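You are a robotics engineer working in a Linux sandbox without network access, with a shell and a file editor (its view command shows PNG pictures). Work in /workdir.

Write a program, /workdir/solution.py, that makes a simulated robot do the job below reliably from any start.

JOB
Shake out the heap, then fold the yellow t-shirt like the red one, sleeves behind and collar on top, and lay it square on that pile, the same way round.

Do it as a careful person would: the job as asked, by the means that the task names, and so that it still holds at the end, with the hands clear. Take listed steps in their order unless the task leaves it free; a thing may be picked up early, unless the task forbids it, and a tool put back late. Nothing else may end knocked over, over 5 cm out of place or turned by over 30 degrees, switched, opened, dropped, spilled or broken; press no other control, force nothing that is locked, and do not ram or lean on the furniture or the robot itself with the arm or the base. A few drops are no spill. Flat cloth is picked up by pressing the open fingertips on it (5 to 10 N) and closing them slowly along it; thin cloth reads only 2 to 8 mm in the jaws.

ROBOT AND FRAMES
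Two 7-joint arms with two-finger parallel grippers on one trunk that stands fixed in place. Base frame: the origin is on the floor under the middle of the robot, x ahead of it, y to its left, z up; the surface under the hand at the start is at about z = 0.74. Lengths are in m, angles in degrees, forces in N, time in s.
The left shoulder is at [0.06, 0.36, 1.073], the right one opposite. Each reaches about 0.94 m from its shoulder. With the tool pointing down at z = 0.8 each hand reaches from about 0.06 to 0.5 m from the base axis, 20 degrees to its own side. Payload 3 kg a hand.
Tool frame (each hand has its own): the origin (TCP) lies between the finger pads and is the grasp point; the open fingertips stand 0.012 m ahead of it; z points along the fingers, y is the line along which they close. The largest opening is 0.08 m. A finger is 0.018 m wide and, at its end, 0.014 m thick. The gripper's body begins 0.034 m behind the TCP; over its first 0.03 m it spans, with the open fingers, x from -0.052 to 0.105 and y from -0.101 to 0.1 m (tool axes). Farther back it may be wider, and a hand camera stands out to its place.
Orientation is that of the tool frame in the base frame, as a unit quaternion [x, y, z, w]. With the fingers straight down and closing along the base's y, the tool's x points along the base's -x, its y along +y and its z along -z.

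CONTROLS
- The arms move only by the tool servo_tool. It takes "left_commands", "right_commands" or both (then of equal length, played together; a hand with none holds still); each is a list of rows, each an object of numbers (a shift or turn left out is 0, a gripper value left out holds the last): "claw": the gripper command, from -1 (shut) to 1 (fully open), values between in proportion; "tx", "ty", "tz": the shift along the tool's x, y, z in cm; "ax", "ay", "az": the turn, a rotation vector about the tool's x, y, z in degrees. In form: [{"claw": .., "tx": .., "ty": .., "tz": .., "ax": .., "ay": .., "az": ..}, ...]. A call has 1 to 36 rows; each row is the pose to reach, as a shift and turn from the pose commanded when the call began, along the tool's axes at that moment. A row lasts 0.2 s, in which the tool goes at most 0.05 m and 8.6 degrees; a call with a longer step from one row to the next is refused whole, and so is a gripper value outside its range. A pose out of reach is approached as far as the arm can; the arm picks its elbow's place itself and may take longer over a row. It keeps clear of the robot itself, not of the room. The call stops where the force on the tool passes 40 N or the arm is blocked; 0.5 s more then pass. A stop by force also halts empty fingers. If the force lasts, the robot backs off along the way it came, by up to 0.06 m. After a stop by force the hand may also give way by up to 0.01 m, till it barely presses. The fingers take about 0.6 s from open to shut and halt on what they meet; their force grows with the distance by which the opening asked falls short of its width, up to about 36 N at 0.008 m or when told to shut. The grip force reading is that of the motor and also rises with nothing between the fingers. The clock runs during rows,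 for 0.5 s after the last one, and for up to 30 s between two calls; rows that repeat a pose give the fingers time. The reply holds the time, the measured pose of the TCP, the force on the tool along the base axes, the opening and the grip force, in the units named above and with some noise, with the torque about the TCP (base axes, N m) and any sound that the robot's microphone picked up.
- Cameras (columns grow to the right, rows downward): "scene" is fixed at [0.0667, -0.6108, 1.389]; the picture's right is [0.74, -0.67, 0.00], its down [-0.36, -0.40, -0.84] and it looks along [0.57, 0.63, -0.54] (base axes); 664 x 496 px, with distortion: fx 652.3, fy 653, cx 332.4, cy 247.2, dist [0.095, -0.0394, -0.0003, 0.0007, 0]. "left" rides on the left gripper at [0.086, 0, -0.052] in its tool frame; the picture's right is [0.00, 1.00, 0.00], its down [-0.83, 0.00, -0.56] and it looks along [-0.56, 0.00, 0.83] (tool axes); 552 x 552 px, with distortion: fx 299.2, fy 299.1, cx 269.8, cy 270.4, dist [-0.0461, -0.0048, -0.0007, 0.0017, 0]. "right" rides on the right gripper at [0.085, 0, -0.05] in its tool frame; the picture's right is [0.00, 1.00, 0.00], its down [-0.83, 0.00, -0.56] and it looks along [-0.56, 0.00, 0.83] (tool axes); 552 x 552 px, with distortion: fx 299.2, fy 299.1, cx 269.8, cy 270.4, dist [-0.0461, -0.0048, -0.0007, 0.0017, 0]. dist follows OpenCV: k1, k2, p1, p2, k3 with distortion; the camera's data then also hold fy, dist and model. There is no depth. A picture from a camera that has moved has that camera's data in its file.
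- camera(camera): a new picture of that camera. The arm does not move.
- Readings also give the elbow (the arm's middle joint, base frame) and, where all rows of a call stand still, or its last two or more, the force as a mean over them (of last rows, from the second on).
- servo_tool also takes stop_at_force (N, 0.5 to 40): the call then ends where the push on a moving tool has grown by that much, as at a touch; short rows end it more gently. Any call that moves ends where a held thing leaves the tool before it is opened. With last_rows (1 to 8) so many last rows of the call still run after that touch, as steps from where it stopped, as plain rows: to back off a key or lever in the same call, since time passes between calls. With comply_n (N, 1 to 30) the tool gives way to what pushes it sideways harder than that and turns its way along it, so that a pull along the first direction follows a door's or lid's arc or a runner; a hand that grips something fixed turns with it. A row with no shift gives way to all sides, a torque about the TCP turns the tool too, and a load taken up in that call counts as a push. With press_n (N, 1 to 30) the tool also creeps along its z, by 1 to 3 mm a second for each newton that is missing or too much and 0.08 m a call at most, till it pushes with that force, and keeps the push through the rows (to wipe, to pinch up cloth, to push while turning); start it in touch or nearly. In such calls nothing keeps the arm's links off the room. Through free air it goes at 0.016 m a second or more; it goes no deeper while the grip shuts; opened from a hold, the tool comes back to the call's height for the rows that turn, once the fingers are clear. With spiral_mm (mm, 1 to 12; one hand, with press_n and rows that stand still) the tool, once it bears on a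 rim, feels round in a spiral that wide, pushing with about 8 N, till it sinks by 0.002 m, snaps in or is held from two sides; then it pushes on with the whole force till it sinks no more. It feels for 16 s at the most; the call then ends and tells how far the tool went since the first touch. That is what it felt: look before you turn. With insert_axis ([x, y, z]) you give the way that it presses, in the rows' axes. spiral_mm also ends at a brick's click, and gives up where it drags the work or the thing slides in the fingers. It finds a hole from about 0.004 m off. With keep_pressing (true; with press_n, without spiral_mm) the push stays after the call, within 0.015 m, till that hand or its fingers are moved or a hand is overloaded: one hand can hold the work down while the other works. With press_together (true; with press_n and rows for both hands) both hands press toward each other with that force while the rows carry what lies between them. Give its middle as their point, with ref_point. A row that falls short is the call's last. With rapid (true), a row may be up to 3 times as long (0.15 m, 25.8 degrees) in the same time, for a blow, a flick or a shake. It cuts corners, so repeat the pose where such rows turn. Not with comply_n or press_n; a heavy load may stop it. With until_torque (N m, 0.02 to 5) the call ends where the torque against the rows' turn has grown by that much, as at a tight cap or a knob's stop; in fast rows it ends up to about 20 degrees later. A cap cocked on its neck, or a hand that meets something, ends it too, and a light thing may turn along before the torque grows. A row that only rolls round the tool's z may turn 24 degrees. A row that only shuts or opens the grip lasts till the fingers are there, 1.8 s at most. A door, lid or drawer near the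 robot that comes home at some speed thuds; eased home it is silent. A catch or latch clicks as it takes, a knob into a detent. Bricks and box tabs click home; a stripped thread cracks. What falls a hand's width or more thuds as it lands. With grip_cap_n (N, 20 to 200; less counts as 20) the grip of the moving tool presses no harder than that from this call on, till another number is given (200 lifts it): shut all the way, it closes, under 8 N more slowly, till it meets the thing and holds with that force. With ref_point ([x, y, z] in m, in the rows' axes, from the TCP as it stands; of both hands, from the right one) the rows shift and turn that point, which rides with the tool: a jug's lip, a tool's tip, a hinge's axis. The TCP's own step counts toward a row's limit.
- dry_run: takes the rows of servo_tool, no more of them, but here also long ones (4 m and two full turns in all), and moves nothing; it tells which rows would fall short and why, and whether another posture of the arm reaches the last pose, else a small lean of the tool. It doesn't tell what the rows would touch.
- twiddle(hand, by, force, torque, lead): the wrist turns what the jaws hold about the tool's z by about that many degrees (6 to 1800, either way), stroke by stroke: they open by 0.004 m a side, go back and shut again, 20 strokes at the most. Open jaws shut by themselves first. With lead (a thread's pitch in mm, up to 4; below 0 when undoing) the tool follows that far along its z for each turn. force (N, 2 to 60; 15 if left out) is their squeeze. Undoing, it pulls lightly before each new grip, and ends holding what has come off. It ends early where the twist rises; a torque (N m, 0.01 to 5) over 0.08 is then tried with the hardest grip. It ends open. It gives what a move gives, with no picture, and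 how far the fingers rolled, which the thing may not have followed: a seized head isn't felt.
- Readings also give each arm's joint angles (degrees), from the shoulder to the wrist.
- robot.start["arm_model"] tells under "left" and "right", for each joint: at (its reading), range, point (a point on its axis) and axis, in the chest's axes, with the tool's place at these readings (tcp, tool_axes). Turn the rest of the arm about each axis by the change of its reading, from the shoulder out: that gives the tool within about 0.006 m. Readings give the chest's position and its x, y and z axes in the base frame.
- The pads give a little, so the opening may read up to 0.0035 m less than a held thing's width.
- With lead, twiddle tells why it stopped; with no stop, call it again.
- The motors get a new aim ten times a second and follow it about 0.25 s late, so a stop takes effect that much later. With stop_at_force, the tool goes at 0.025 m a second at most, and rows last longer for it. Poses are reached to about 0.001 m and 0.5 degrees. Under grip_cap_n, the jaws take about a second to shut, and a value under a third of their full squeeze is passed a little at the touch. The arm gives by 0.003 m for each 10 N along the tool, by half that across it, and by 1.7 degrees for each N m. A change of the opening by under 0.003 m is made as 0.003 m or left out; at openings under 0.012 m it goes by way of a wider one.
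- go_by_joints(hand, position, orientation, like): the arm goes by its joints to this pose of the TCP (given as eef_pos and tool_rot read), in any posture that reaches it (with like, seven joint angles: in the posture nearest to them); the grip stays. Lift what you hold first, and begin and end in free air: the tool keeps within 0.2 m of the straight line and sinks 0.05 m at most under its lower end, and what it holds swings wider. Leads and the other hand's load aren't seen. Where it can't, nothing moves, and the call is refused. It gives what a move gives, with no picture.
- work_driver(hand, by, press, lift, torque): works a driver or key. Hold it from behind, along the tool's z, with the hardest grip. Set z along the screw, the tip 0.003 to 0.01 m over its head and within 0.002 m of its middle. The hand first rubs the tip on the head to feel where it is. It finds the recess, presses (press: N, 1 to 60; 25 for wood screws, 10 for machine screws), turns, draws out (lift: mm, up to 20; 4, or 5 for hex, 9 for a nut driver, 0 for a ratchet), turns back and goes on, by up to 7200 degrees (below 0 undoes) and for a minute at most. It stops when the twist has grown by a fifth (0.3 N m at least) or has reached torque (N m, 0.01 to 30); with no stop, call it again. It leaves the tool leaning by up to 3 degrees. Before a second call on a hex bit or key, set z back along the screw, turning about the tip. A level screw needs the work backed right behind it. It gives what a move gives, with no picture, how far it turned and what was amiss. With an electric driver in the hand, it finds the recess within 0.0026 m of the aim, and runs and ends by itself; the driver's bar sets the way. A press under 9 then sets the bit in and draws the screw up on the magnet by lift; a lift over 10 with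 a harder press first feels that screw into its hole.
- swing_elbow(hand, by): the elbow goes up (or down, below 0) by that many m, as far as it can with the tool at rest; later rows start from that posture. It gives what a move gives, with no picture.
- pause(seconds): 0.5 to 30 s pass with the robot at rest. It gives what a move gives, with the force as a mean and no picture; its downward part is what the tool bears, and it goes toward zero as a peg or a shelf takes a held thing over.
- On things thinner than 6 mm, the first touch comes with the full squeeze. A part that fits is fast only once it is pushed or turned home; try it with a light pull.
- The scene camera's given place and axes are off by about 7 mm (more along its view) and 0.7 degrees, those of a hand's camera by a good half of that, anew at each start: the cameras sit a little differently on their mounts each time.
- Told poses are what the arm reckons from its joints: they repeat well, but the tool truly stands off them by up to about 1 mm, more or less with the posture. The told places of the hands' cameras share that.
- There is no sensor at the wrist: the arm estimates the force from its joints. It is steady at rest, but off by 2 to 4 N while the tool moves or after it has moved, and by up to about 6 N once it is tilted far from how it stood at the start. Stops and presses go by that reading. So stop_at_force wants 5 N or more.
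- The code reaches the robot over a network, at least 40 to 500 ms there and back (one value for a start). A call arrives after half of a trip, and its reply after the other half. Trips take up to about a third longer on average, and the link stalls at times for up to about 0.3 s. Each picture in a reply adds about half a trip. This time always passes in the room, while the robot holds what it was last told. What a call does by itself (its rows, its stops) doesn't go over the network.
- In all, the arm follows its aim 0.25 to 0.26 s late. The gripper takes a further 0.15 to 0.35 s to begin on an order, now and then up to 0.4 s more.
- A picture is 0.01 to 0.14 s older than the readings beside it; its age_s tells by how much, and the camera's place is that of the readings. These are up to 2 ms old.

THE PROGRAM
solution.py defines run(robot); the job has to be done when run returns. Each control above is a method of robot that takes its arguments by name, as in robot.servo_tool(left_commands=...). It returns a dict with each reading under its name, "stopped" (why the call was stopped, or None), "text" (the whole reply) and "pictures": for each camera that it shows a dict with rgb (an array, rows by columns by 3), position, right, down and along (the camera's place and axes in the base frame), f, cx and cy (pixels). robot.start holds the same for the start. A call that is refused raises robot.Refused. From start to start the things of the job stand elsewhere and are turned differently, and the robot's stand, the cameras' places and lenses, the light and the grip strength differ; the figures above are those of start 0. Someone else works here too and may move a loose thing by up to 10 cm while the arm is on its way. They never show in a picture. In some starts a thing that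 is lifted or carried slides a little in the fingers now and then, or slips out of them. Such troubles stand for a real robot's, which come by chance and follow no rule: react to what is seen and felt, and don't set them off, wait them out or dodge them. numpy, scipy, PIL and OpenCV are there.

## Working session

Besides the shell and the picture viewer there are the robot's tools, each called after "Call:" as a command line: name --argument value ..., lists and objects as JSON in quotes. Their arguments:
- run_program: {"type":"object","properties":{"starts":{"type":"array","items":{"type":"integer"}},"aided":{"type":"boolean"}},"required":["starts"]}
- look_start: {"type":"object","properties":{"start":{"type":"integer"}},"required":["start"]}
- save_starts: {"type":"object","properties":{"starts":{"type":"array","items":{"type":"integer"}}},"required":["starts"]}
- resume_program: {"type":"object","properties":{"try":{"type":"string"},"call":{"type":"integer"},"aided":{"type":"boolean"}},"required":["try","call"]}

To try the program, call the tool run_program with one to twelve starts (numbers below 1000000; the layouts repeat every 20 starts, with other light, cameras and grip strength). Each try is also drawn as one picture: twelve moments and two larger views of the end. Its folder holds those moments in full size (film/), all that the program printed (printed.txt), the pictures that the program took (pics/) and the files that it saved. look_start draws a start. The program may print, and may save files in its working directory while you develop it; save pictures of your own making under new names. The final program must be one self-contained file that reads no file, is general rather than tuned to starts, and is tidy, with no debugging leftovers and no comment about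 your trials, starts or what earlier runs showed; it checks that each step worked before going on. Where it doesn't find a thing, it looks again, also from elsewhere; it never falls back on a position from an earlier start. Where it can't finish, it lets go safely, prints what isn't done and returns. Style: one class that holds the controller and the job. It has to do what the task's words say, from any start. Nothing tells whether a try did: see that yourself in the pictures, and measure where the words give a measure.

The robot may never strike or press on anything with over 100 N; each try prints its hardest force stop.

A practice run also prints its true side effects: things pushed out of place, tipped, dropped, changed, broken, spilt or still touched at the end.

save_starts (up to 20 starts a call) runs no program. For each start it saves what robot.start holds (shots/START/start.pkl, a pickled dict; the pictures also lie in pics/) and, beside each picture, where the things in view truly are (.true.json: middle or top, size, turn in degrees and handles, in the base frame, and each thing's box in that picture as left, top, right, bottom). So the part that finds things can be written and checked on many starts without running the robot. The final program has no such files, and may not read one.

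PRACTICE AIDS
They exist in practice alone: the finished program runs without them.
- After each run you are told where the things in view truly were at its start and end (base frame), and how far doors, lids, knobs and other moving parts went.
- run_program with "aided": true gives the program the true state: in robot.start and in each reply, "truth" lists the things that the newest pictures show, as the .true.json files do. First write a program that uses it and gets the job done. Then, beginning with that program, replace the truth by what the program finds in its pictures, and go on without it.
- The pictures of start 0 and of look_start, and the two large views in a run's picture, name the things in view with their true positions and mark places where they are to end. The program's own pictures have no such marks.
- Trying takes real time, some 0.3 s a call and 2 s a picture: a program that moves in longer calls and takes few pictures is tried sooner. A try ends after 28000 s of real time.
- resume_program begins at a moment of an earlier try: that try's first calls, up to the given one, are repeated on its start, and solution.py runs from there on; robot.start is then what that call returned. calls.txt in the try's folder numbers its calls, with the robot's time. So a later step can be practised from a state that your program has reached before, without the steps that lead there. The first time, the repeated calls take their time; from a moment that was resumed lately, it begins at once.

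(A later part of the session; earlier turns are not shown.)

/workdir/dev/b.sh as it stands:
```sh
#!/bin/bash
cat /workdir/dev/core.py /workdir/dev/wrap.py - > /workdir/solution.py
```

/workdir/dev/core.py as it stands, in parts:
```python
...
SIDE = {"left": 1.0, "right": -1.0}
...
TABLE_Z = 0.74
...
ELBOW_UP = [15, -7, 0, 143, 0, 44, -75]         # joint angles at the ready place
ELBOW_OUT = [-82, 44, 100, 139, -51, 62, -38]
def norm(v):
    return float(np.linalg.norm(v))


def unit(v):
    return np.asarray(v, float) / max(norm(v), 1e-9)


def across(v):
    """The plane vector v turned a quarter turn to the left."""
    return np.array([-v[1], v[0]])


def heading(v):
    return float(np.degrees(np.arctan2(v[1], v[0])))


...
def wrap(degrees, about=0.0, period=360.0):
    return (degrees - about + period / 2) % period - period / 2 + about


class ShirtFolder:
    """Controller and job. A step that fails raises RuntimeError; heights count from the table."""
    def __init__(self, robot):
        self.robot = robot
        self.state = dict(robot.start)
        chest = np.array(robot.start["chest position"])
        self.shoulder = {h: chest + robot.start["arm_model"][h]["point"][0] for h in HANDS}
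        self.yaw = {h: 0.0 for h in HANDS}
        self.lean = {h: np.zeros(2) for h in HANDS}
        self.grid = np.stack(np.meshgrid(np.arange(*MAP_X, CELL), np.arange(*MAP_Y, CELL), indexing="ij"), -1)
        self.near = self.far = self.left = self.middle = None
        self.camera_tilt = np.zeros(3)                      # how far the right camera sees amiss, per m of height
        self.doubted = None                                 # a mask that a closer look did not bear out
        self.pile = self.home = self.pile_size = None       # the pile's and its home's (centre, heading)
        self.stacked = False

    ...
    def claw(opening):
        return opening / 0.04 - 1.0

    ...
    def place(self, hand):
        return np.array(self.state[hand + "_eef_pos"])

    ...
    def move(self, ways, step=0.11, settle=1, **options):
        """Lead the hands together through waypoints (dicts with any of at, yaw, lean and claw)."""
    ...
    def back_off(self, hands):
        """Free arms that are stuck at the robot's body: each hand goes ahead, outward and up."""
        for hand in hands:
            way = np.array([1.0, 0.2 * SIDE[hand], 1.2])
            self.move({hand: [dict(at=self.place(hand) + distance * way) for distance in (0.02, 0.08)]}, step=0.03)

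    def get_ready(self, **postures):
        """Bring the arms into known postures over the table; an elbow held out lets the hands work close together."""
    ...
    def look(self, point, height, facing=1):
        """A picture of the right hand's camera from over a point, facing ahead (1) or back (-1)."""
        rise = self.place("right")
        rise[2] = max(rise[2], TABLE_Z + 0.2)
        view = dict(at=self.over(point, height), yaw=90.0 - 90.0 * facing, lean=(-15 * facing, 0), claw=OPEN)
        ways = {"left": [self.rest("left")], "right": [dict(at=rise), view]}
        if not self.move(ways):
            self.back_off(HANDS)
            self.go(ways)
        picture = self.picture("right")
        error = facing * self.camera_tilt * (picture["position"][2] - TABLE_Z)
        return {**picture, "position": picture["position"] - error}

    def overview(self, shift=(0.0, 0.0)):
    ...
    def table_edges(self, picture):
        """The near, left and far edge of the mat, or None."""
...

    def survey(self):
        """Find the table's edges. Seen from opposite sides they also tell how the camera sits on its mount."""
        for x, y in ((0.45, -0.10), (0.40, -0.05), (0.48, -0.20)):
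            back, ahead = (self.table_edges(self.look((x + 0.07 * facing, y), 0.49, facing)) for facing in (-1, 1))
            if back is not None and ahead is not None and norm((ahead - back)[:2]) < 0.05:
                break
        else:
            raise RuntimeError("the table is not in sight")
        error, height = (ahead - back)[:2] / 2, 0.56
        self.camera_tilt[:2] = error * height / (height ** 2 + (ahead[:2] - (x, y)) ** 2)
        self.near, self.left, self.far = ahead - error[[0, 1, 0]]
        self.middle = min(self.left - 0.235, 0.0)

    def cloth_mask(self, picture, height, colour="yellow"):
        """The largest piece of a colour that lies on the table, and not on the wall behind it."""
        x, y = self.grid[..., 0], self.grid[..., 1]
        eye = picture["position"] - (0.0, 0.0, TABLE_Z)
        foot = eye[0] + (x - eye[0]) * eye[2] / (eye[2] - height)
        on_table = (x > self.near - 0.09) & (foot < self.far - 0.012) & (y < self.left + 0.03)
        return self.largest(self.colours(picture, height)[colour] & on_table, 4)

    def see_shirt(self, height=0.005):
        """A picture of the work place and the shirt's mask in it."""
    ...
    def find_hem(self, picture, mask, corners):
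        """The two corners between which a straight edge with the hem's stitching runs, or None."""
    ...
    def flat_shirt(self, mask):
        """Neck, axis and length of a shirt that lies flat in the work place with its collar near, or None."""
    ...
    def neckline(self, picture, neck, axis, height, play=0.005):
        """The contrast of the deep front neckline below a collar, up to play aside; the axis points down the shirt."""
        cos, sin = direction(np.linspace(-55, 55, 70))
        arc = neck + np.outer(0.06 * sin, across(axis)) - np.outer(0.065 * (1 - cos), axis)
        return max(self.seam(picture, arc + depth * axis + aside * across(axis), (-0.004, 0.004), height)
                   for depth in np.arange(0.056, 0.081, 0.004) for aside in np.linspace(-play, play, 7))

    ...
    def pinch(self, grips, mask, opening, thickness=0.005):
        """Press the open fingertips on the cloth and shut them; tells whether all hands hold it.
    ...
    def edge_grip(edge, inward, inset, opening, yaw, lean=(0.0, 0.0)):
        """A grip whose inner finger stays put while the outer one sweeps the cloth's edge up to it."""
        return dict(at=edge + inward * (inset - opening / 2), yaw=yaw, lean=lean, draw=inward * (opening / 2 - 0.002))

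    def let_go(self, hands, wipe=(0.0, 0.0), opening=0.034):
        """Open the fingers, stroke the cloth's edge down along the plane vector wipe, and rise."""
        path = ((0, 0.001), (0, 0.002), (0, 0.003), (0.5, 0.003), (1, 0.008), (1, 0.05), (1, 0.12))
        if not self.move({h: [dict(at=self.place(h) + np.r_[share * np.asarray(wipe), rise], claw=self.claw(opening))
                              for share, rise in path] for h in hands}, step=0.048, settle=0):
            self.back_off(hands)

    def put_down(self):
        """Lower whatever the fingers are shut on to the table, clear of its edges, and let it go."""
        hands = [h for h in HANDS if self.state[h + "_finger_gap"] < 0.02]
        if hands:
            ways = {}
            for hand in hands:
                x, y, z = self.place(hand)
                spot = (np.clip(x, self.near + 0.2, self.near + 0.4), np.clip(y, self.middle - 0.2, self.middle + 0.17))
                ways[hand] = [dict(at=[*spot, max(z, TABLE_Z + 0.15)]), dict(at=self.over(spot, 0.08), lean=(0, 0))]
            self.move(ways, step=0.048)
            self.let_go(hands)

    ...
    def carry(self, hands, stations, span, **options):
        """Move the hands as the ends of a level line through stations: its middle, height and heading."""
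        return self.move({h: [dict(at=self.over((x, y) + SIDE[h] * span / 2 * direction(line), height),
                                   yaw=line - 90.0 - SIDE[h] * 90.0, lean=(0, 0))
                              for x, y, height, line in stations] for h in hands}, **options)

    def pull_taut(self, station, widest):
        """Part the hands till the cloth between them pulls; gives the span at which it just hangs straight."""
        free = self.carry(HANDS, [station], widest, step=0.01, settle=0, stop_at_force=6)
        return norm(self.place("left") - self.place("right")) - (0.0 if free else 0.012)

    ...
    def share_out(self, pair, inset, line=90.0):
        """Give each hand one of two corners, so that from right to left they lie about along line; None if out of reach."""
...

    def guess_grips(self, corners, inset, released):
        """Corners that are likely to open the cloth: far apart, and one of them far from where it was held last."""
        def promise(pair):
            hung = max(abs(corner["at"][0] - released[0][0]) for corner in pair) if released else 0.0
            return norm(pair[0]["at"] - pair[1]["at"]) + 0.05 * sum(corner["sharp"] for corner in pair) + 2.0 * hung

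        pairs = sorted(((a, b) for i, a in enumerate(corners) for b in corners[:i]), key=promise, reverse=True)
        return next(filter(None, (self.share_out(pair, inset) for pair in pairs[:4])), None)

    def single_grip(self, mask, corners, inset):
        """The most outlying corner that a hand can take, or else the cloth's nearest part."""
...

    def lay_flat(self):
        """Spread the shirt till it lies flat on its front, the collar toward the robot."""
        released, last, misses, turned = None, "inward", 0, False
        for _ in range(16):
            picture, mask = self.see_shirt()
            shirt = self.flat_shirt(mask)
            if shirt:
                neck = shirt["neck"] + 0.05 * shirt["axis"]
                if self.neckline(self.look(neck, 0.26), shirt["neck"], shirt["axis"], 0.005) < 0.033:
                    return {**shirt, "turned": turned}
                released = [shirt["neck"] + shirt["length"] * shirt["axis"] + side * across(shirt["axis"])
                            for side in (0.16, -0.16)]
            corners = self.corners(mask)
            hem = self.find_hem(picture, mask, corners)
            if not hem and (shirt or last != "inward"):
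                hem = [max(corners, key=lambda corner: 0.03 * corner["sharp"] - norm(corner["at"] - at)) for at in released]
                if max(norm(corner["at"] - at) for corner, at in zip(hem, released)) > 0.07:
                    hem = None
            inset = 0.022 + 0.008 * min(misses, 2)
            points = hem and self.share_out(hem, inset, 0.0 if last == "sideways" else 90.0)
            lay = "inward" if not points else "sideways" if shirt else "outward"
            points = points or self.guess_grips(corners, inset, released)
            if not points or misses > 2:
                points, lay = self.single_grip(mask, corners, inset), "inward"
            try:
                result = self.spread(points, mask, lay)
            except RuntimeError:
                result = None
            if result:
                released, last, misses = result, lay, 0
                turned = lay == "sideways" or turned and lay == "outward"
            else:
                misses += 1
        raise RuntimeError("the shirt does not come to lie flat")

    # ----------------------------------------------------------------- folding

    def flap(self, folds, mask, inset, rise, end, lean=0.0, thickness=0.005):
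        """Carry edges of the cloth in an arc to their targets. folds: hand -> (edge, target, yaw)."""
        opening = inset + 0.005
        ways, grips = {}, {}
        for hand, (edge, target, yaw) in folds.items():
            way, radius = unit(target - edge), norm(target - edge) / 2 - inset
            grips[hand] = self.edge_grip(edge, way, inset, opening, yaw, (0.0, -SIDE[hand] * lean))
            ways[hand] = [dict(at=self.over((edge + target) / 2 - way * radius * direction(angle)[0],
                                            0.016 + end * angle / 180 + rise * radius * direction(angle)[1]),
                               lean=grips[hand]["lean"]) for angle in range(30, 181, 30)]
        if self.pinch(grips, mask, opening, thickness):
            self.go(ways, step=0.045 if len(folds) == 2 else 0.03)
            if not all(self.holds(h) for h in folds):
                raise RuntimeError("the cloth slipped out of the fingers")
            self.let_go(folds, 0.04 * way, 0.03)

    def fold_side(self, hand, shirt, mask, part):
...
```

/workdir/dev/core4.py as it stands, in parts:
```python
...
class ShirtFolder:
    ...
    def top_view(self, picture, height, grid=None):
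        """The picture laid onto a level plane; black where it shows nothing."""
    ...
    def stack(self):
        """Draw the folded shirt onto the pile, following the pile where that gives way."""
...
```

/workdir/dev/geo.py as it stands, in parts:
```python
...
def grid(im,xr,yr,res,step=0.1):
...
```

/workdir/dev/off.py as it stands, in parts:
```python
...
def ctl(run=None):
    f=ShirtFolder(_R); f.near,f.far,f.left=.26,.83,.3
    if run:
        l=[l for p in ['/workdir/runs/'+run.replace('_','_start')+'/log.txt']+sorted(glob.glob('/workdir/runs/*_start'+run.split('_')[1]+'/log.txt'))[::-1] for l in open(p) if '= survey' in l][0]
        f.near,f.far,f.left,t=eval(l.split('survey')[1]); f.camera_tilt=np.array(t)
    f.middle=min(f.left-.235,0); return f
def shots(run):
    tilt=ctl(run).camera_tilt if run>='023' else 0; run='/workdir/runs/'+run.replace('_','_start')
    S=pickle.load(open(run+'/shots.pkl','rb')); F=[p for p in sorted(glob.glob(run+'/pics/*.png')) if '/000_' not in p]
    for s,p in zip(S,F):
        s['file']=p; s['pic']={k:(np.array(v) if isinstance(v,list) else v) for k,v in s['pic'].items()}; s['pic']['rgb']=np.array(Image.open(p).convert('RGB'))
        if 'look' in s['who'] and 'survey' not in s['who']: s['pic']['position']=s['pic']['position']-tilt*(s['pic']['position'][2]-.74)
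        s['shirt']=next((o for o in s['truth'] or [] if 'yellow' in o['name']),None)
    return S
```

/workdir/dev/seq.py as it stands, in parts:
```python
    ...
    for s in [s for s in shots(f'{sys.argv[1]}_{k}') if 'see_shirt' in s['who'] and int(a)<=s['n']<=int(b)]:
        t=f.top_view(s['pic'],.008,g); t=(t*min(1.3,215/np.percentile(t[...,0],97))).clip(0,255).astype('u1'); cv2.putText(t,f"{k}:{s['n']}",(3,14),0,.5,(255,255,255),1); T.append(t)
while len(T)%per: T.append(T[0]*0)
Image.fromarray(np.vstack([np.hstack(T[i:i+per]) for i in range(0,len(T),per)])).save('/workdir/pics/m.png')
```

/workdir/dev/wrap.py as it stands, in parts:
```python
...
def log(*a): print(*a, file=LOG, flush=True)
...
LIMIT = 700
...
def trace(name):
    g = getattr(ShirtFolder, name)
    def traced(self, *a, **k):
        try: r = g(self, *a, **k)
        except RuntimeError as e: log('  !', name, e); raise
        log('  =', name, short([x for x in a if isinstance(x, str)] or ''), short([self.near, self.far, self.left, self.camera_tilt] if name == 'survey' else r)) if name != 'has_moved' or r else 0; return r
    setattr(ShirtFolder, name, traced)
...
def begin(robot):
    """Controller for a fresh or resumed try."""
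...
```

```bash
cd /workdir && python - <<'E'
s=open('dev/core.py').read()
def rep(a,b,n=1):
    global s
    assert s.count(a)==n,(a,s.count(a)); s=s.replace(a,b)
rep('''        self.camera_tilt = np.zeros(3)                      # how far the right camera sees amiss, per m of height
''','''        self.camera_error = np.zeros(3)                     # the right camera's tilt in x and y, and its height's error
''')
rep('''        error = facing * self.camera_tilt * (picture["position"][2] - TABLE_Z)
        return {**picture, "position": picture["position"] - error}
''','''        lever = facing * (picture["position"][2] - TABLE_Z)
        return {**picture, "position": picture["position"] - self.camera_error * (lever, lever, 1.0)}
''')
a=s.index('    def survey(self):'); b=s.index('    def cloth_mask(')
s=s[:a]+'''    def survey(self):
        """Find the table's edges. Seen from three places they also tell how the camera sits on its mount."""
        for x, y in ((0.45, -0.10), (0.40, -0.05), (0.48, -0.20)):
            views = [self.look((x + dx, y + dy), 0.49, facing)
                     for dx, dy, facing in ((-0.07, 0.0, -1), (0.07, 0.0, 1), (-0.07, 0.16, 1))]
            edges = [self.table_edges(view) for view in views]
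            if all(found is not None for found in edges) and np.ptp(edges, axis=0)[:2].max() < 0.04:
                break
        else:
            raise RuntimeError("the table is not in sight")
        eyes, height = np.array([view["position"][[0, 1, 0]] for view in views]), views[0]["position"][2] - TABLE_Z
        levers = height + (edges - eyes) ** 2 / height
        tilt = ((edges[1] - edges[0]) / (levers[0] + levers[1]))[[0, 1, 0]]
        (_, first, second), baseline = edges - tilt * levers, eyes[2] - eyes[1]
        stretch = np.clip((first - second) @ baseline / (baseline @ baseline), -0.03, 0.03)
        self.camera_error = np.r_[tilt[:2], stretch * height]
        self.near, self.left, self.far = first - stretch * (first - eyes[1])
        self.middle = min(self.left - 0.235, 0.0)

'''+s[b:]
a=s.index('    def let_go('); b=s.index('    def put_down(')
s=s[:a]+'''    def let_go(self, hands, wipe=(0.0, 0.0), opening=0.034, unhook=False):
        """Open the fingers, stroke the cloth's edge down along the plane vector wipe, and rise.

        To unhook, the fingertips turn toward each other as they rise, out of any fold that lies round them.
        """
        path = ((0, 0.001, 0), (0, 0.002, 0), (0, 0.003, 0), (0.5, 0.003, 0), (1, 0.007, 0),
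                (1, 0.03, 0.5), (1, 0.06, 1), (1, 0.12, 1))
        ways = {h: [] for h in hands}
        for share, rise, inward in path:
            for hand in hands:
                shift, lean = share * np.asarray(wipe), self.lean[hand]
                if unhook:
                    shift = shift + (0.0, -0.016 * inward * SIDE[hand])
                    lean = lean + (13.0 * share, -15.0 * inward * SIDE[hand])
                ways[hand].append(dict(at=self.place(hand) + [*shift, rise], lean=lean, claw=self.claw(opening)))
        if not self.move(ways, step=0.049, settle=0):
            self.back_off(hands)

'''+s[b:]
rep('''            self.let_go(folds, 0.04 * way, 0.03)
''','''            self.let_go(folds, 0.04 * way, 0.027, unhook=len(folds) == 2)
''')
# spreading
rep('''    def guess_grips(self, corners, inset, released):
        """Corners that are likely to open the cloth: far apart, and one of them far from where it was held last."""
        def promise(pair):
            hung = max(abs(corner["at"][0] - released[0][0]) for corner in pair) if released else 0.0
''','''    def guess_grips(self, corners, inset, released, both):
        """Corners that are likely to open the cloth: far apart, and one or both far from where it was held last."""
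        def promise(pair):
            hung = (min if both else max)(abs(corner["at"][0] - released[0][0]) for corner in pair) if released else 0.0
''')
a=s.index('    def lay_flat(self):'); b=s.index('    # ----------------------------------------------------------------- folding')
s=s[:a]+'''    def lay_flat(self):
        """Spread the shirt till it lies flat on its front, the collar toward the robot."""
        lays, released, misses, turned = ["inward"], None, 0, False
        for _ in range(20):
            picture, mask = self.see_shirt()
            shirt = self.flat_shirt(mask)
            if shirt:
                neck = shirt["neck"] + 0.05 * shirt["axis"]
                if self.neckline(self.look(neck, 0.26), shirt["neck"], shirt["axis"], 0.005) < 0.033:
                    return {**shirt, "turned": turned}
                released = [shirt["neck"] + shirt["length"] * shirt["axis"] + side * across(shirt["axis"])
                            for side in (0.16, -0.16)]
            corners = self.corners(mask)
            hem = None if lays[-2:] == ["outward"] * 2 and not shirt else self.find_hem(picture, mask, corners)
            if not hem and (shirt or lays[-1] == "sideways"):
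                hem = [max(corners, key=lambda corner: 0.03 * corner["sharp"] - norm(corner["at"] - at)) for at in released]
                if max(norm(corner["at"] - at) for corner, at in zip(hem, released)) > 0.07:
                    hem = None
            inset = 0.022 + 0.008 * min(misses, 2)
            points = hem and self.share_out(hem, inset, 0.0 if lays[-1] == "sideways" else 90.0)
            lay = "inward" if not points else "sideways" if shirt else "outward"
            points = points or self.guess_grips(corners, inset, released, both=lays[-1] == "outward")
            if not points or misses > 2:
                points, lay = self.single_grip(mask, corners, inset), "inward"
            try:
                result = self.spread(points, mask, lay)
            except RuntimeError:
                result = None
            if result:
                lays.append(lay)
                released, misses, turned = result, 0, lay == "sideways" or turned and lay == "outward"
            else:
                misses += 1
        raise RuntimeError("the shirt does not come to lie flat")

'''+s[b:]
open('dev/core.py','w').write(s)
w=open('dev/wrap.py').read().replace('self.camera_tilt','self.camera_error').replace('f.camera_tilt','f.camera_error'); open('dev/wrap.py','w').write(w)
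o=open('dev/off.py').read().replace('f.camera_tilt=','f.camera_error=').replace('ctl(run).camera_tilt','ctl(run).camera_error').replace("-tilt*(s['pic']['position'][2]-.74)","-tilt*np.r_[[s['pic']['position'][2]-.74]*2,1]"); open('dev/off.py','w').write(o)
E
cat > dev/t_hem.py <<'E'
import os
VAR = {85:'A',90:'A',95:'A', 87:'B',91:'B',96:'B', 88:'C',92:'C',98:'C', 65:'D',67:'D',99:'D'}[int(os.getcwd().split('start')[1])]
def spread(self, points, mask, lay):
    hands = list(points)
    chord = points["left"] - points["right"] if len(hands) == 2 else np.array([0.0, 0.3])
    line, span = wrap(heading(chord), 90.0), norm(chord)
    grips = {h: dict(at=points[h], yaw=line - 90.0 - SIDE[h] * 90.0, lean=(0, 0), draw=(0, 0)) for h in hands}
    opening = 0.04
    if lay != "inward":
        inward = across(unit(chord)); inward *= np.sign((self.grid[mask].mean(0) - points["left"]) @ inward)
        if VAR in 'BC':
            opening = 0.031
            grips = {h: self.edge_grip(points[h] - 0.0156 * inward, inward, 0.026, opening, g["yaw"]) for h, g in grips.items()}
        if VAR == 'D':
            opening = 0.03
            for h in hands: grips[h]["at"] = points[h] - 0.005 * inward
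    self.get_ready(left=ELBOW_UP, right=ELBOW_UP if lay == "inward" and span > 0.24 else ELBOW_OUT)
    if not self.pinch(grips, mask, opening):
        return None
    x, y = self.near + 0.2, self.middle
    start = np.mean([points[h] - SIDE[h] * chord / 2 for h in hands], axis=0)
    ok = self.carry(hands, np.linspace([*start, 0.12, line], [x, y, 0.43, 90.0], 4), span - 0.005, step=0.08, settle=0)
    if ok and len(hands) == 2:
        span = self.pull_taut((x, y, 0.43, 90.0), 0.5 if lay == "inward" else 0.305)
    ok = ok and self.carry(hands, [(x, y, z, 90.0) for z in (0.51, 0.40, 0.51, 0.40, 0.45)], span, step=0.14, settle=0)
    if lay == "inward":
        wipe, y = (0.0, 0.0), min(y, self.left - 0.03 - span / 2)
        stations = [(self.near + ahead, y, z, 90.0) for ahead, z in ((0.40, 0.43), (0.39, 0.37), (0.12, 0.07), (0.06, 0.03))]
    elif lay == "outward":
        wipe, first = (0.03, 0.0), max(self.near - 0.06, 0.23)
        stations = [(first, y, 0.41, 90.0), (first, y, 0.33, 90.0), (self.near + 0.315, y, 0.07, 90.0), (self.near + 0.415, y, 0.024, 90.0)]
        if VAR != 'C': wipe, stations[-1:] = (0, 0), [(self.near + 0.42, y, 0.055, 90.0), (self.near + 0.42, y, 0.055, 90.0), (self.near + 0.415, y, 0.032, 90.0)]
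    else:
        wipe, x = (0.0, 0.03), min(self.near + 0.24, 0.56)
        stations = [*np.linspace([x, y, 0.45, 90.0], [x, -0.21, 0.42, 180.0], 4), (x, -0.08, 0.08, 180.0), (x, 0.0, 0.024, 180.0)]
        if VAR != 'C': wipe, stations[-1:] = (0, 0), [(x, 0.01, 0.055, 180.0), (x, 0.01, 0.055, 180.0), (x, 0.0, 0.032, 180.0)]
    if not (ok and self.carry(hands, stations, span, step=0.07)):
        self.put_down()
        return None
    released = [self.place(h)[:2] + wipe for h in hands]
    self.let_go(hands, wipe, 0.04)
    return released
ShirtFolder.spread = spread; trace('spread'); LIMIT = 165
def run(robot):
    px, f = begin(robot); log('variant', VAR)
    try: f.survey(); f.lay_flat()
    except Late: print('dev time limit')
E
dev/b.sh < dev/t_hem.py; cat dev/mock2.py | head -40
```

```text
"""Scripted world: polygons change as the program acts; checks for Python errors, row limits and reach."""
import sys,os,numpy as np,cv2
sys.path.insert(0,'/workdir/dev')
from kin import Kin
os.makedirs('/tmp/mock',exist_ok=True); os.chdir('/tmp/mock')
exec(compile(open('/workdir/solution.py').read(),'solution.py','exec'))
near,left=float(sys.argv[1]),float(sys.argv[2]); mid=min(left-.235,0)
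m=Kin(0,near+.57,left,0.05); W=dict(stage=0,pile=np.array([near+.165,float(sys.argv[3])]),h=10.)
def draw():
    t=np.full((1200,1600,3),120,np.uint8)
    def poly(P,c,th=0):
        P=np.array([[(0.6-y)*1000,(1.2-x)*1000] for x,y in P]).astype('i4')
        cv2.polylines(t,[P],False,c,th) if th else cv2.fillPoly(t,[P],c)
    poly([(near,left),(near+.57,left),(near+.57,-1),(near,-1)],(100,160,120))
    u=direction(W['h']); v=across(u); k=1.1
    poly([W['pile']+a*.103*k*u+b*.083*k*v for a,b in((1,1),(1,-1),(-1,-1),(-1,1))],(200,70,60))
    Y=(230,180,50); D=(150,110,30); N=np.array([near+.01,mid]); s=W['stage']
    def sym(half): poly([N+p for p in half+[(a,-b) for a,b in half[::-1]]],Y)
    if s==0: poly([(.45,-.05),(.62,-.12),(.58,-.24),(.44,-.15)],Y)
    elif s==1: sym([(.03,.22),(.1,.16),(.33,.16)]); poly([N+(.315,.16),N+(.315,-.16)],D,2)
    elif s in(2,4):
        sym([(.012,.03),(0,.053),(.05,.16),(.105,.2),(.175,.16),(.43,.16)])
        if s==2: poly([N+(.07-.065*(1-np.cos(a)),.06*np.sin(a)) for a in np.linspace(-1.2,1.2,20)],D,2)
    elif s==3: x=min(near+.24,.56); poly([(x-.16,.02),(x+.16,.02),(x+.16,-.2),(x-.2,-.25)],Y)
    elif s in(5,6): sym([(.012,.03),(0,.053),(.05,.16),(.105,.2),(.175,.16),(.43,.09)]) if s==6 else sym([(.012,.03),(0,.053),(.05,.16),(.105,.2),(.175,.16),(.43,.16)])
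    elif s in(7,8): sym([(.012,.03),(0,.053),(.02,.09),(.43,.09)])
    elif s==9: sym([(.23,.09),(.43,.09),(.45,.053),(.44,.03)])
    else: poly([W['pile']+a*.108*k*u+b*.09*k*v for a,b in((1,1),(1,-1),(-1,-1),(-1,1))],Y)
    m.tex=t
draw(); px,f=begin(m)
lg=f.let_go
def let_go(*a,**k): lg(*a,**k); W['stage']+=1; draw()
f.let_go=let_go; f.has_moved=lambda *a:False
pp=f.push_pile
def push(mask,goal,angle): pp(mask,goal,angle); W['pile']=np.array(goal); W['h']=angle; draw()
f.push_pile=push
f.do_job(); print('stage',W['stage'],'time',m.t,'least clearance',m.least)
```

```bash
cd /workdir && dev/b.sh </dev/null && python dev/mock2.py 0.263 0.264 -0.55 2>&1 | tail -5; grep -E "survey|let_go" /tmp/mock/log.txt | cut -c1-200 | head -20; dev/b.sh < dev/t_hem.py
```

```text
Trouble: the shirt lies badly on the pile
Not done: the yellow t-shirt does not lie neatly folded on the pile.
Trouble: the shirt lies badly on the pile
Not done: the pile may not stand where it stood.
stage 30 time 629.9000000000049 least clearance 0.06259967680549482
1 look/survey/restore_pile t=3.5 r=0 L[0.38,0.42,1.1] F[0,0,0] g80.0 j18,-18 R[0.38,-0.1,1.23] F[0,0,0] g80.0 j44,-11 
2 CAM 1 right look/survey/restore_pile
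3 look/survey/restore_pile t=6.4 r=0 L[0.38,0.42,1.1] F[0,0,0] g80.0 j18,-18 R[0.52,-0.1,1.23] F[0,0,0] g80.0 j19,6 
4 CAM 2 right look/survey/restore_pile
5 look/survey/restore_pile t=7.9 r=0 L[0.38,0.42,1.1] F[0,0,0] g80.0 j18,-18 R[0.38,0.06,1.23] F[0,0,0] g80.0 j30,11 
6 CAM 3 right look/survey/restore_pile
  = survey  [0.262,0.835,0.267,[0.002,0.0,0.002]]
21 let_go/let_go/spread t=38.2 r=1 L[0.322,0.225,0.89] F[0,0,0] g40.0 j23,3 R[0.322,-0.225,0.89] F[0,0,0] g40.0 j-92,-55 
32 let_go/let_go/spread t=60.8 r=2 L[0.707,0.152,0.884] F[0,0,0] g40.0 j12,-5 R[0.707,-0.152,0.884] F[0,0,0] g40.0 j-24,-45 
46 let_go/let_go/spread t=87.7 r=3 L[0.349,0.03,0.884] F[0,0,0] g40.0 j13,-3 R[0.654,0.03,0.884] F[0,0,0] g40.0 j-14,-71 
57 let_go/let_go/spread t=112.1 r=3 L[0.707,0.152,0.884] F[0,0,0] g40.0 j15,-2 R[0.707,-0.152,0.884] F[0,0,0] g40.0 j-33,-64 
70 let_go/let_go/flap t=134.4 r=4 L[0.663,0.01,0.888] F[0,0,0] g27.0 j22,-7 
75 let_go/let_go/flap t=146.3 r=4 R[0.663,-0.004,0.888] F[0,0,0] g27.0 j31,1 
82 let_go/let_go/flap t=161.1 r=4 L[0.387,-0.036,0.888] F[0,0,0] g27.0 j18,-12 
87 let_go/let_go/flap t=174.0 r=4 R[0.386,0.024,0.888] F[0,0,0] g27.0 j46,-1 
98 let_go/let_go/flap t=194.0 r=5 L[0.737,0.058,0.894] F[0,0,0] g27.0 j19,29 R[0.737,-0.056,0.894] F[0,0,0] g27.0 j-25,-49 
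123 let_go/let_go/stack t=239.9 r=6 L[0.252,0.072,0.928] F[0,0,0] g40.0 j42,22 R[0.252,-0.072,0.928] F[0,0,0] g40.0 j-70,-55 
134 let_go/let_go/uncover_pile t=262.3 r=7 R[0.622,-0.17,0.91] F[0,0,0] g34.0 j-1,-10 
142 let_go/let_go/uncover_pile t=280.6 r=7 R[0.622,-0.17,0.91] F[0,0,0] g34.0 j-13,-18 
151 let_go/let_go/uncover_pile t=300.9 r=8 R[0.622,-0.17,0.91] F[0,0,0] g34.0 j-1,-10 
```

Call:
run_program --starts '[85,90,95,87,91,96,88,92,98,65,67,99]' --aided true

```text
start 85: the program ran to its end; ended at 166 s after 77 calls; force stops 0; side effects: none; picture: runs/036_start85/film.png
truly, at the start (base frame, m): yellow t-shirt middle [0.474, -0.149, 0.772], its own corners (two of the hem, then the upper outer ends) [[0.553, -0.144, 0.741], [0.481, -0.154, 0.741], [0.425, -0.051, 0.741], [0.529, -0.226, 0.741]], the middle of its top edge [0.39, -0.127, 0.745], 20% lying open; light switch rocker middle [0.834, 0.1, 1.193], turned to 7.0 degrees (shut -7.0, open 7.0); folded red t-shirt middle [0.433, -0.584, 0.771], turned -68.0 degrees; folded blue t-shirt middle [0.441, -0.576, 0.75], turned -70.0 degrees; green washing tub middle [0.72, -0.591, 0.782], turned -91.0 degrees
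truly, at the end (base frame, m): yellow t-shirt middle [0.409, 0.0, 0.745], its own corners (two of the hem, then the upper outer ends) [[0.628, 0.13, 0.743], [0.594, -0.185, 0.749], [0.296, -0.222, 0.741], [0.313, 0.248, 0.743]], the middle of its top edge [0.377, 0.006, 0.742], 76% lying open
truly, parts that move: light switch rocker turns from -7 (shut) to 7 (open) degrees: 7 at the start, 7 to 7 on the way, 7 at the end
dev time limit

start 90: the program ran to its end; ended at 168 s after 68 calls; force stops 0; side effects: child tee is still touched; picture: runs/036_start90/film.png
truly, at the start (base frame, m): yellow t-shirt middle [0.474, -0.099, 0.772], its own corners (two of the hem, then the upper outer ends) [[0.553, -0.094, 0.741], [0.481, -0.104, 0.741], [0.425, -0.001, 0.741], [0.529, -0.176, 0.741]], the middle of its top edge [0.39, -0.077, 0.745], 20% lying open; folded red t-shirt middle [0.432, -0.51, 0.771], turned -79.0 degrees; folded blue t-shirt middle [0.443, -0.498, 0.75], turned -81.0 degrees; green washing tub middle [0.712, -0.481, 0.782], turned -89.0 degrees
truly, at the end (base frame, m): yellow t-shirt middle [0.522, 0.004, 0.745], its own corners (two of the hem, then the upper outer ends) [[0.697, 0.142, 0.749], [0.692, -0.137, 0.748], [0.408, -0.145, 0.752], [0.419, 0.191, 0.765]], the middle of its top edge [0.335, 0.0, 0.744], 82% lying open; green washing tub middle [0.712, -0.481, 0.782], turned -89.0 degrees
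dev time limit

start 95: the program ran to its end; ended at 169 s after 78 calls; force stops 0; side effects: none; picture: runs/036_start95/film.png
truly, at the start (base frame, m): yellow t-shirt middle [0.474, -0.199, 0.772], its own corners (two of the hem, then the upper outer ends) [[0.553, -0.194, 0.741], [0.481, -0.204, 0.741], [0.425, -0.101, 0.741], [0.529, -0.276, 0.741]], the middle of its top edge [0.39, -0.177, 0.745], 20% lying open; folded red t-shirt middle [0.451, -0.628, 0.771], turned -89.0 degrees; folded blue t-shirt middle [0.461, -0.624, 0.75], turned -91.0 degrees
truly, at the end (base frame, m): yellow t-shirt middle [0.402, -0.04, 0.746], its own corners (two of the hem, then the upper outer ends) [[0.622, 0.094, 0.748], [0.585, -0.218, 0.746], [0.3, -0.248, 0.749], [0.315, 0.197, 0.741]], the middle of its top edge [0.366, -0.04, 0.742], 73% lying open
dev time limit

start 87: the program ran to its end; ended at 165 s after 69 calls; force stops 0; side effects: child tee is still touched; picture: runs/036_start87/film.png
truly, at the start (base frame, m): yellow t-shirt middle [0.524, -0.249, 0.772], its own corners (two of the hem, then the upper outer ends) [[0.603, -0.244, 0.741], [0.531, -0.254, 0.741], [0.475, -0.151, 0.741], [0.579, -0.326, 0.741]], the middle of its top edge [0.44, -0.227, 0.745], 20% lying open; folded red t-shirt middle [0.472, -0.563, 0.771], turned -98.0 degrees; folded blue t-shirt middle [0.482, -0.567, 0.75], turned -100.0 degrees
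truly, at the end (base frame, m): yellow t-shirt middle [0.56, -0.077, 0.745], its own corners (two of the hem, then the upper outer ends) [[0.765, 0.081, 0.749], [0.749, -0.22, 0.751], [0.453, -0.225, 0.753], [0.464, 0.149, 0.742]], the middle of its top edge [0.369, -0.091, 0.744], 85% lying open; folded blue t-shirt middle [0.482, -0.567, 0.75], turned -100.0 degrees; folded red t-shirt middle [0.472, -0.563, 0.771], turned -98.0 degrees; blue job board middle [0.72, -0.276, 0.504], turned -90.0 degrees
dev time limit

start 91: the program ran to its end; ended at 167 s after 74 calls; force stops 0; side effects: none; picture: runs/036_start91/film.png
truly, at the start (base frame, m): yellow t-shirt middle [0.474, -0.149, 0.772], its own corners (two of the hem, then the upper outer ends) [[0.553, -0.144, 0.741], [0.481, -0.154, 0.741], [0.425, -0.051, 0.741], [0.529, -0.226, 0.741]], the middle of its top edge [0.39, -0.127, 0.745], 20% lying open; folded red t-shirt middle [0.428, -0.581, 0.771], turned -76.0 degrees; folded blue t-shirt middle [0.438, -0.568, 0.75], turned -79.0 degrees; green washing tub middle [0.72, -0.579, 0.782], turned -89.0 degrees
truly, at the end (base frame, m): yellow t-shirt middle [0.44, -0.006, 0.746], its own corners (two of the hem, then the upper outer ends) [[0.662, 0.156, 0.742], [0.657, -0.153, 0.753], [0.324, -0.161, 0.765], [0.316, 0.173, 0.771]], the middle of its top edge [0.324, -0.016, 0.742], 84% lying open; light switch rocker middle [0.833, 0.1, 1.193], turned to 7.0 degrees (shut -7.0, open 7.0)
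truly, parts that move: light switch rocker turns from -7 (shut) to 7 (open) degrees: 7 at the start, 7 to 7 on the way, 7 at the end
dev time limit

start 96: the program ran to its end; ended at 165 s after 73 calls; force stops 0; side effects: none; picture: runs/036_start96/film.png
truly, at the start (base frame, m): yellow t-shirt middle [0.524, -0.149, 0.772], its own corners (two of the hem, then the upper outer ends) [[0.603, -0.144, 0.741], [0.531, -0.154, 0.741], [0.475, -0.051, 0.741], [0.579, -0.226, 0.741]], the middle of its top edge [0.44, -0.127, 0.745], 20% lying open; folded red t-shirt middle [0.453, -0.527, 0.771], turned -89.0 degrees; folded blue t-shirt middle [0.463, -0.523, 0.75], turned -91.0 degrees; green washing tub middle [0.784, -0.555, 0.782], turned -89.0 degrees
truly, at the end (base frame, m): yellow t-shirt middle [0.474, -0.004, 0.745], its own corners (two of the hem, then the upper outer ends) [[0.683, 0.155, 0.742], [0.69, -0.16, 0.743], [0.381, -0.231, 0.752], [0.37, 0.238, 0.741]], the middle of its top edge [0.413, -0.014, 0.742], 80% lying open
dev time limit

start 88: the program ran to its end; ended at 128 s after 63 calls; force stops 0; side effects: none; picture: runs/036_start88/film.png
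truly, at the start (base frame, m): yellow t-shirt middle [0.474, -0.199, 0.772], its own corners (two of the hem, then the upper outer ends) [[0.553, -0.194, 0.741], [0.481, -0.204, 0.741], [0.425, -0.101, 0.741], [0.529, -0.276, 0.741]], the middle of its top edge [0.39, -0.177, 0.745], 20% lying open; folded red t-shirt middle [0.414, -0.604, 0.771], turned -79.0 degrees; folded blue t-shirt middle [0.425, -0.592, 0.75], turned -82.0 degrees; green washing tub middle [0.722, -0.561, 0.782], turned -89.0 degrees
truly, at the end (base frame, m): yellow t-shirt middle [0.487, -0.025, 0.744], its own corners (two of the hem, then the upper outer ends) [[0.693, 0.133, 0.761], [0.704, -0.162, 0.763], [0.394, -0.183, 0.759], [0.359, 0.116, 0.763]], the middle of its top edge [0.285, -0.032, 0.742], 93% lying open

start 92: the program ran to its end; ended at 126 s after 64 calls; force stops 0; side effects: none; picture: runs/036_start92/film.png
truly, at the start (base frame, m): yellow t-shirt middle [0.474, -0.149, 0.772], its own corners (two of the hem, then the upper outer ends) [[0.553, -0.144, 0.741], [0.481, -0.154, 0.741], [0.425, -0.051, 0.741], [0.529, -0.226, 0.741]], the middle of its top edge [0.39, -0.127, 0.745], 20% lying open; folded red t-shirt middle [0.448, -0.468, 0.771], turned -93.0 degrees; folded blue t-shirt middle [0.458, -0.468, 0.75], turned -96.0 degrees; green washing tub middle [0.726, -0.511, 0.782], turned -88.0 degrees
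truly, at the end (base frame, m): yellow t-shirt middle [0.479, -0.002, 0.743], its own corners (two of the hem, then the upper outer ends) [[0.704, 0.138, 0.76], [0.681, -0.166, 0.764], [0.38, -0.185, 0.755], [0.372, 0.236, 0.748]], the middle of its top edge [0.277, 0.002, 0.742], 96% lying open

start 98: the program ran to its end; ended at 142 s after 64 calls; force stops 0; side effects: none; picture: runs/036_start98/film.png
truly, at the start (base frame, m): yellow t-shirt middle [0.474, -0.149, 0.772], its own corners (two of the hem, then the upper outer ends) [[0.553, -0.144, 0.741], [0.481, -0.154, 0.741], [0.425, -0.051, 0.741], [0.529, -0.226, 0.741]], the middle of its top edge [0.39, -0.127, 0.745], 20% lying open; folded red t-shirt middle [0.422, -0.563, 0.771], turned -87.0 degrees; folded blue t-shirt middle [0.433, -0.557, 0.75], turned -90.0 degrees; green washing tub middle [0.72, -0.531, 0.782], turned -90.0 degrees
truly, at the end (base frame, m): yellow t-shirt middle [0.486, 0.002, 0.744], its own corners (two of the hem, then the upper outer ends) [[0.718, 0.14, 0.757], [0.7, -0.168, 0.751], [0.369, -0.215, 0.747], [0.366, 0.158, 0.761]], the middle of its top edge [0.284, 0.015, 0.744], 95% lying open

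start 65: the program ran to its end; ended at 166 s after 73 calls; force stops 0; side effects: none; picture: runs/036_start65/film.png
truly, at the start (base frame, m): yellow t-shirt middle [0.474, -0.149, 0.772], its own corners (two of the hem, then the upper outer ends) [[0.553, -0.144, 0.741], [0.481, -0.154, 0.741], [0.425, -0.051, 0.741], [0.529, -0.226, 0.741]], the middle of its top edge [0.39, -0.127, 0.745], 20% lying open; folded red t-shirt middle [0.433, -0.584, 0.771], turned -68.0 degrees; folded blue t-shirt middle [0.441, -0.576, 0.75], turned -70.0 degrees; green washing tub middle [0.72, -0.591, 0.782], turned -91.0 degrees
truly, at the end (base frame, m): yellow t-shirt middle [0.51, -0.031, 0.745], its own corners (two of the hem, then the upper outer ends) [[0.717, 0.14, 0.749], [0.729, -0.139, 0.748], [0.41, -0.167, 0.755], [0.363, 0.123, 0.763]], the middle of its top edge [0.314, -0.06, 0.742], 86% lying open
dev time limit

start 67: the program ran to its end; ended at 166 s after 78 calls; force stops 0; side effects: none; picture: runs/036_start67/film.png
truly, at the start (base frame, m): yellow t-shirt middle [0.524, -0.249, 0.772], its own corners (two of the hem, then the upper outer ends) [[0.603, -0.244, 0.741], [0.531, -0.254, 0.741], [0.475, -0.151, 0.741], [0.579, -0.326, 0.741]], the middle of its top edge [0.44, -0.227, 0.745], 20% lying open; folded red t-shirt middle [0.472, -0.563, 0.771], turned -98.0 degrees; folded blue t-shirt middle [0.482, -0.567, 0.75], turned -100.0 degrees; green washing tub middle [0.779, -0.634, 0.782], turned -92.0 degrees
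truly, at the end (base frame, m): yellow t-shirt middle [0.473, -0.075, 0.746], its own corners (two of the hem, then the upper outer ends) [[0.701, 0.067, 0.742], [0.675, -0.241, 0.747], [0.356, -0.301, 0.742], [0.385, 0.106, 0.762]], the middle of its top edge [0.399, -0.062, 0.742], 79% lying open; folded red t-shirt middle [0.472, -0.563, 0.771], turned -98.0 degrees
dev time limit

start 99: the program ran to its end; ended at 133 s after 64 calls; force stops 0; side effects: none; picture: runs/036_start99/film.png
truly, at the start (base frame, m): yellow t-shirt middle [0.524, -0.199, 0.772], its own corners (two of the hem, then the upper outer ends) [[0.603, -0.194, 0.741], [0.531, -0.204, 0.741], [0.475, -0.101, 0.741], [0.579, -0.276, 0.741]], the middle of its top edge [0.44, -0.177, 0.745], 20% lying open; folded red t-shirt middle [0.482, -0.622, 0.771], turned -74.0 degrees; folded blue t-shirt middle [0.491, -0.61, 0.75], turned -77.0 degrees
truly, at the end (base frame, m): yellow t-shirt middle [0.549, -0.041, 0.744], its own corners (two of the hem, then the upper outer ends) [[0.736, 0.123, 0.762], [0.756, -0.167, 0.756], [0.44, -0.192, 0.755], [0.417, 0.118, 0.759]], the middle of its top edge [0.35, -0.056, 0.742], 88% lying open
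```

```bash
cd /workdir; cat > dev/hem.py <<'E'
import sys,glob,re
for k in sys.argv[2:]:
    L=open(f'/workdir/runs/{sys.argv[1]}_start{k}/log.txt').read().split('\n'); out=[]
    for i,l in enumerate(L):
        if l.startswith('variant'): out.append(l[-1])
        if re.match(r'\d+ pinch/spread',l) and 'CAM' in L[i-2]: out.append('g'+'/'.join(re.findall(r' g([\d.]+)',l)))
        if '= spread' in l: out.append(l.split()[2]+('X' if 'None' in l else ''))
        if '= flat_shirt' in l and 'neck' in l: out.append('FLAT '+re.findall(r'neck=\[([\d.]+)',l)[0]+' '+re.findall(r'length=([\d.]+)',l)[0])
        if '= find_hem' in l and 'None' not in l: out.append('hem')
    print(k,' '.join(out))
E
python dev/hem.py 036 85 90 95 87 91 96 88 92 98 65 67 99
```

```text
85 A g5.1/4.4 [inward] hem g8.8/6.8 [outward] FLAT 0.281 0.430 g7.7/3.5 [sideways] g6.8/5.1 [outward] g4.2/4.0 [inward] hem
90 A g3.6/4.3 [inward] hem g4.6/8.2 [outward] FLAT 0.282 0.430 g3.5/3.9 [sideways] g7.2/4.6 [outward] g6.1/5.1
95 A g3.1/4.8 [inward] hem g8.1/3.4 [outward] FLAT 0.287 0.424 g3.4/8.4 [sideways] g5.0/3.9 [outward] g4.2/4.5 [inward] hem
87 B g6.8/4.7 [inward] hem g3.6/2.3 [outward] FLAT 0.323 0.441 hem g2.9/2.3 [sideways] hem g6.8/7.0 [outward] g3.9/4.4
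91 B g8.8/4.2 [inward] hem g3.6/3.9 [outward] FLAT 0.272 0.437 hem g2.6/4.4 [sideways] hem g5.7/3.9 [outward] g4.7/4.7 [inward]
96 B g7.0/3.6 [inward] hem g3.9/3.1 [outward] FLAT 0.329 0.432 g2.6/3.9 [sideways] g4.4/7.5 [outward] g4.2/4.7 [inward]
88 C g3.1/5.3 [inward] hem g2.8/2.7 [outward] FLAT 0.265 0.439 hem g7.6/2.7 [sideways] g3.6/3.5 [outward] FLAT 0.28 0.440
92 C g7.7/4.5 [inward] hem g3.2/2.5 [outward] FLAT 0.259 0.440 hem g4.0/3.2 [sideways] g4.7/2.5 [outward] FLAT 0.271 0.439
98 C g4.9/4.5 [inward] hem g3.2/5.0 [outward] FLAT 0.259 0.440 hem g2.5/2.9 [sideways] hem g3.8/2.7 [outward] FLAT 0.279 0.440
65 D g3.7/3.7 [inward] hem g2.7/6.5 [outward] FLAT 0.273 0.429 g4.1/2.4 [sideways] hem g3.1/5.1 [outward] hem g3.7/5.4 [outward]
67 D g3.1/4.7 [inward] hem g2.5/2.5 [outward] FLAT 0.331 0.432 hem g4.3/4.0 [sideways] hem g7.7/3.7 [outward] g4.3/4.7 [inward] hem
99 D g4.6/4.6 [inward] hem g4.9/7.2 [outward] FLAT 0.327 0.429 g5.8/5.6 [sideways] g3.5/6.5 [outward] FLAT 0.344 0.421
```

```bash
cd /workdir && cat > /tmp/v.py <<'E'
import sys; sys.path.insert(0,'/workdir/dev')
from off import *
rows=[]; res=.0022
for k in '85 90 95 87 91 96 88 92 98 65 67 99'.split():
    f=ctl('036_'+k); T=[]
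    g=np.stack(np.meshgrid(f.near+.5-res*np.arange(235),f.middle+.26-res*np.arange(245),indexing='ij'),-1)
    for s in [s for s in shots('036_'+k) if 'see_shirt' in s['who']][2:5]:
        t=f.top_view(s['pic'],.008,g); t=(t*min(1.3,215/np.percentile(t[...,0],97))).clip(0,255).astype('u1'); cv2.putText(t,f"{k}:{s['n']}",(3,14),0,.5,(255,255,255),1); T.append(t)
    rows.append(np.hstack(T))
Image.fromarray(np.hstack([np.vstack(rows[:6]),np.vstack(rows[6:])])).save('/workdir/pics/m.png')
E
python /tmp/v.py
```

```text
(no output)
```

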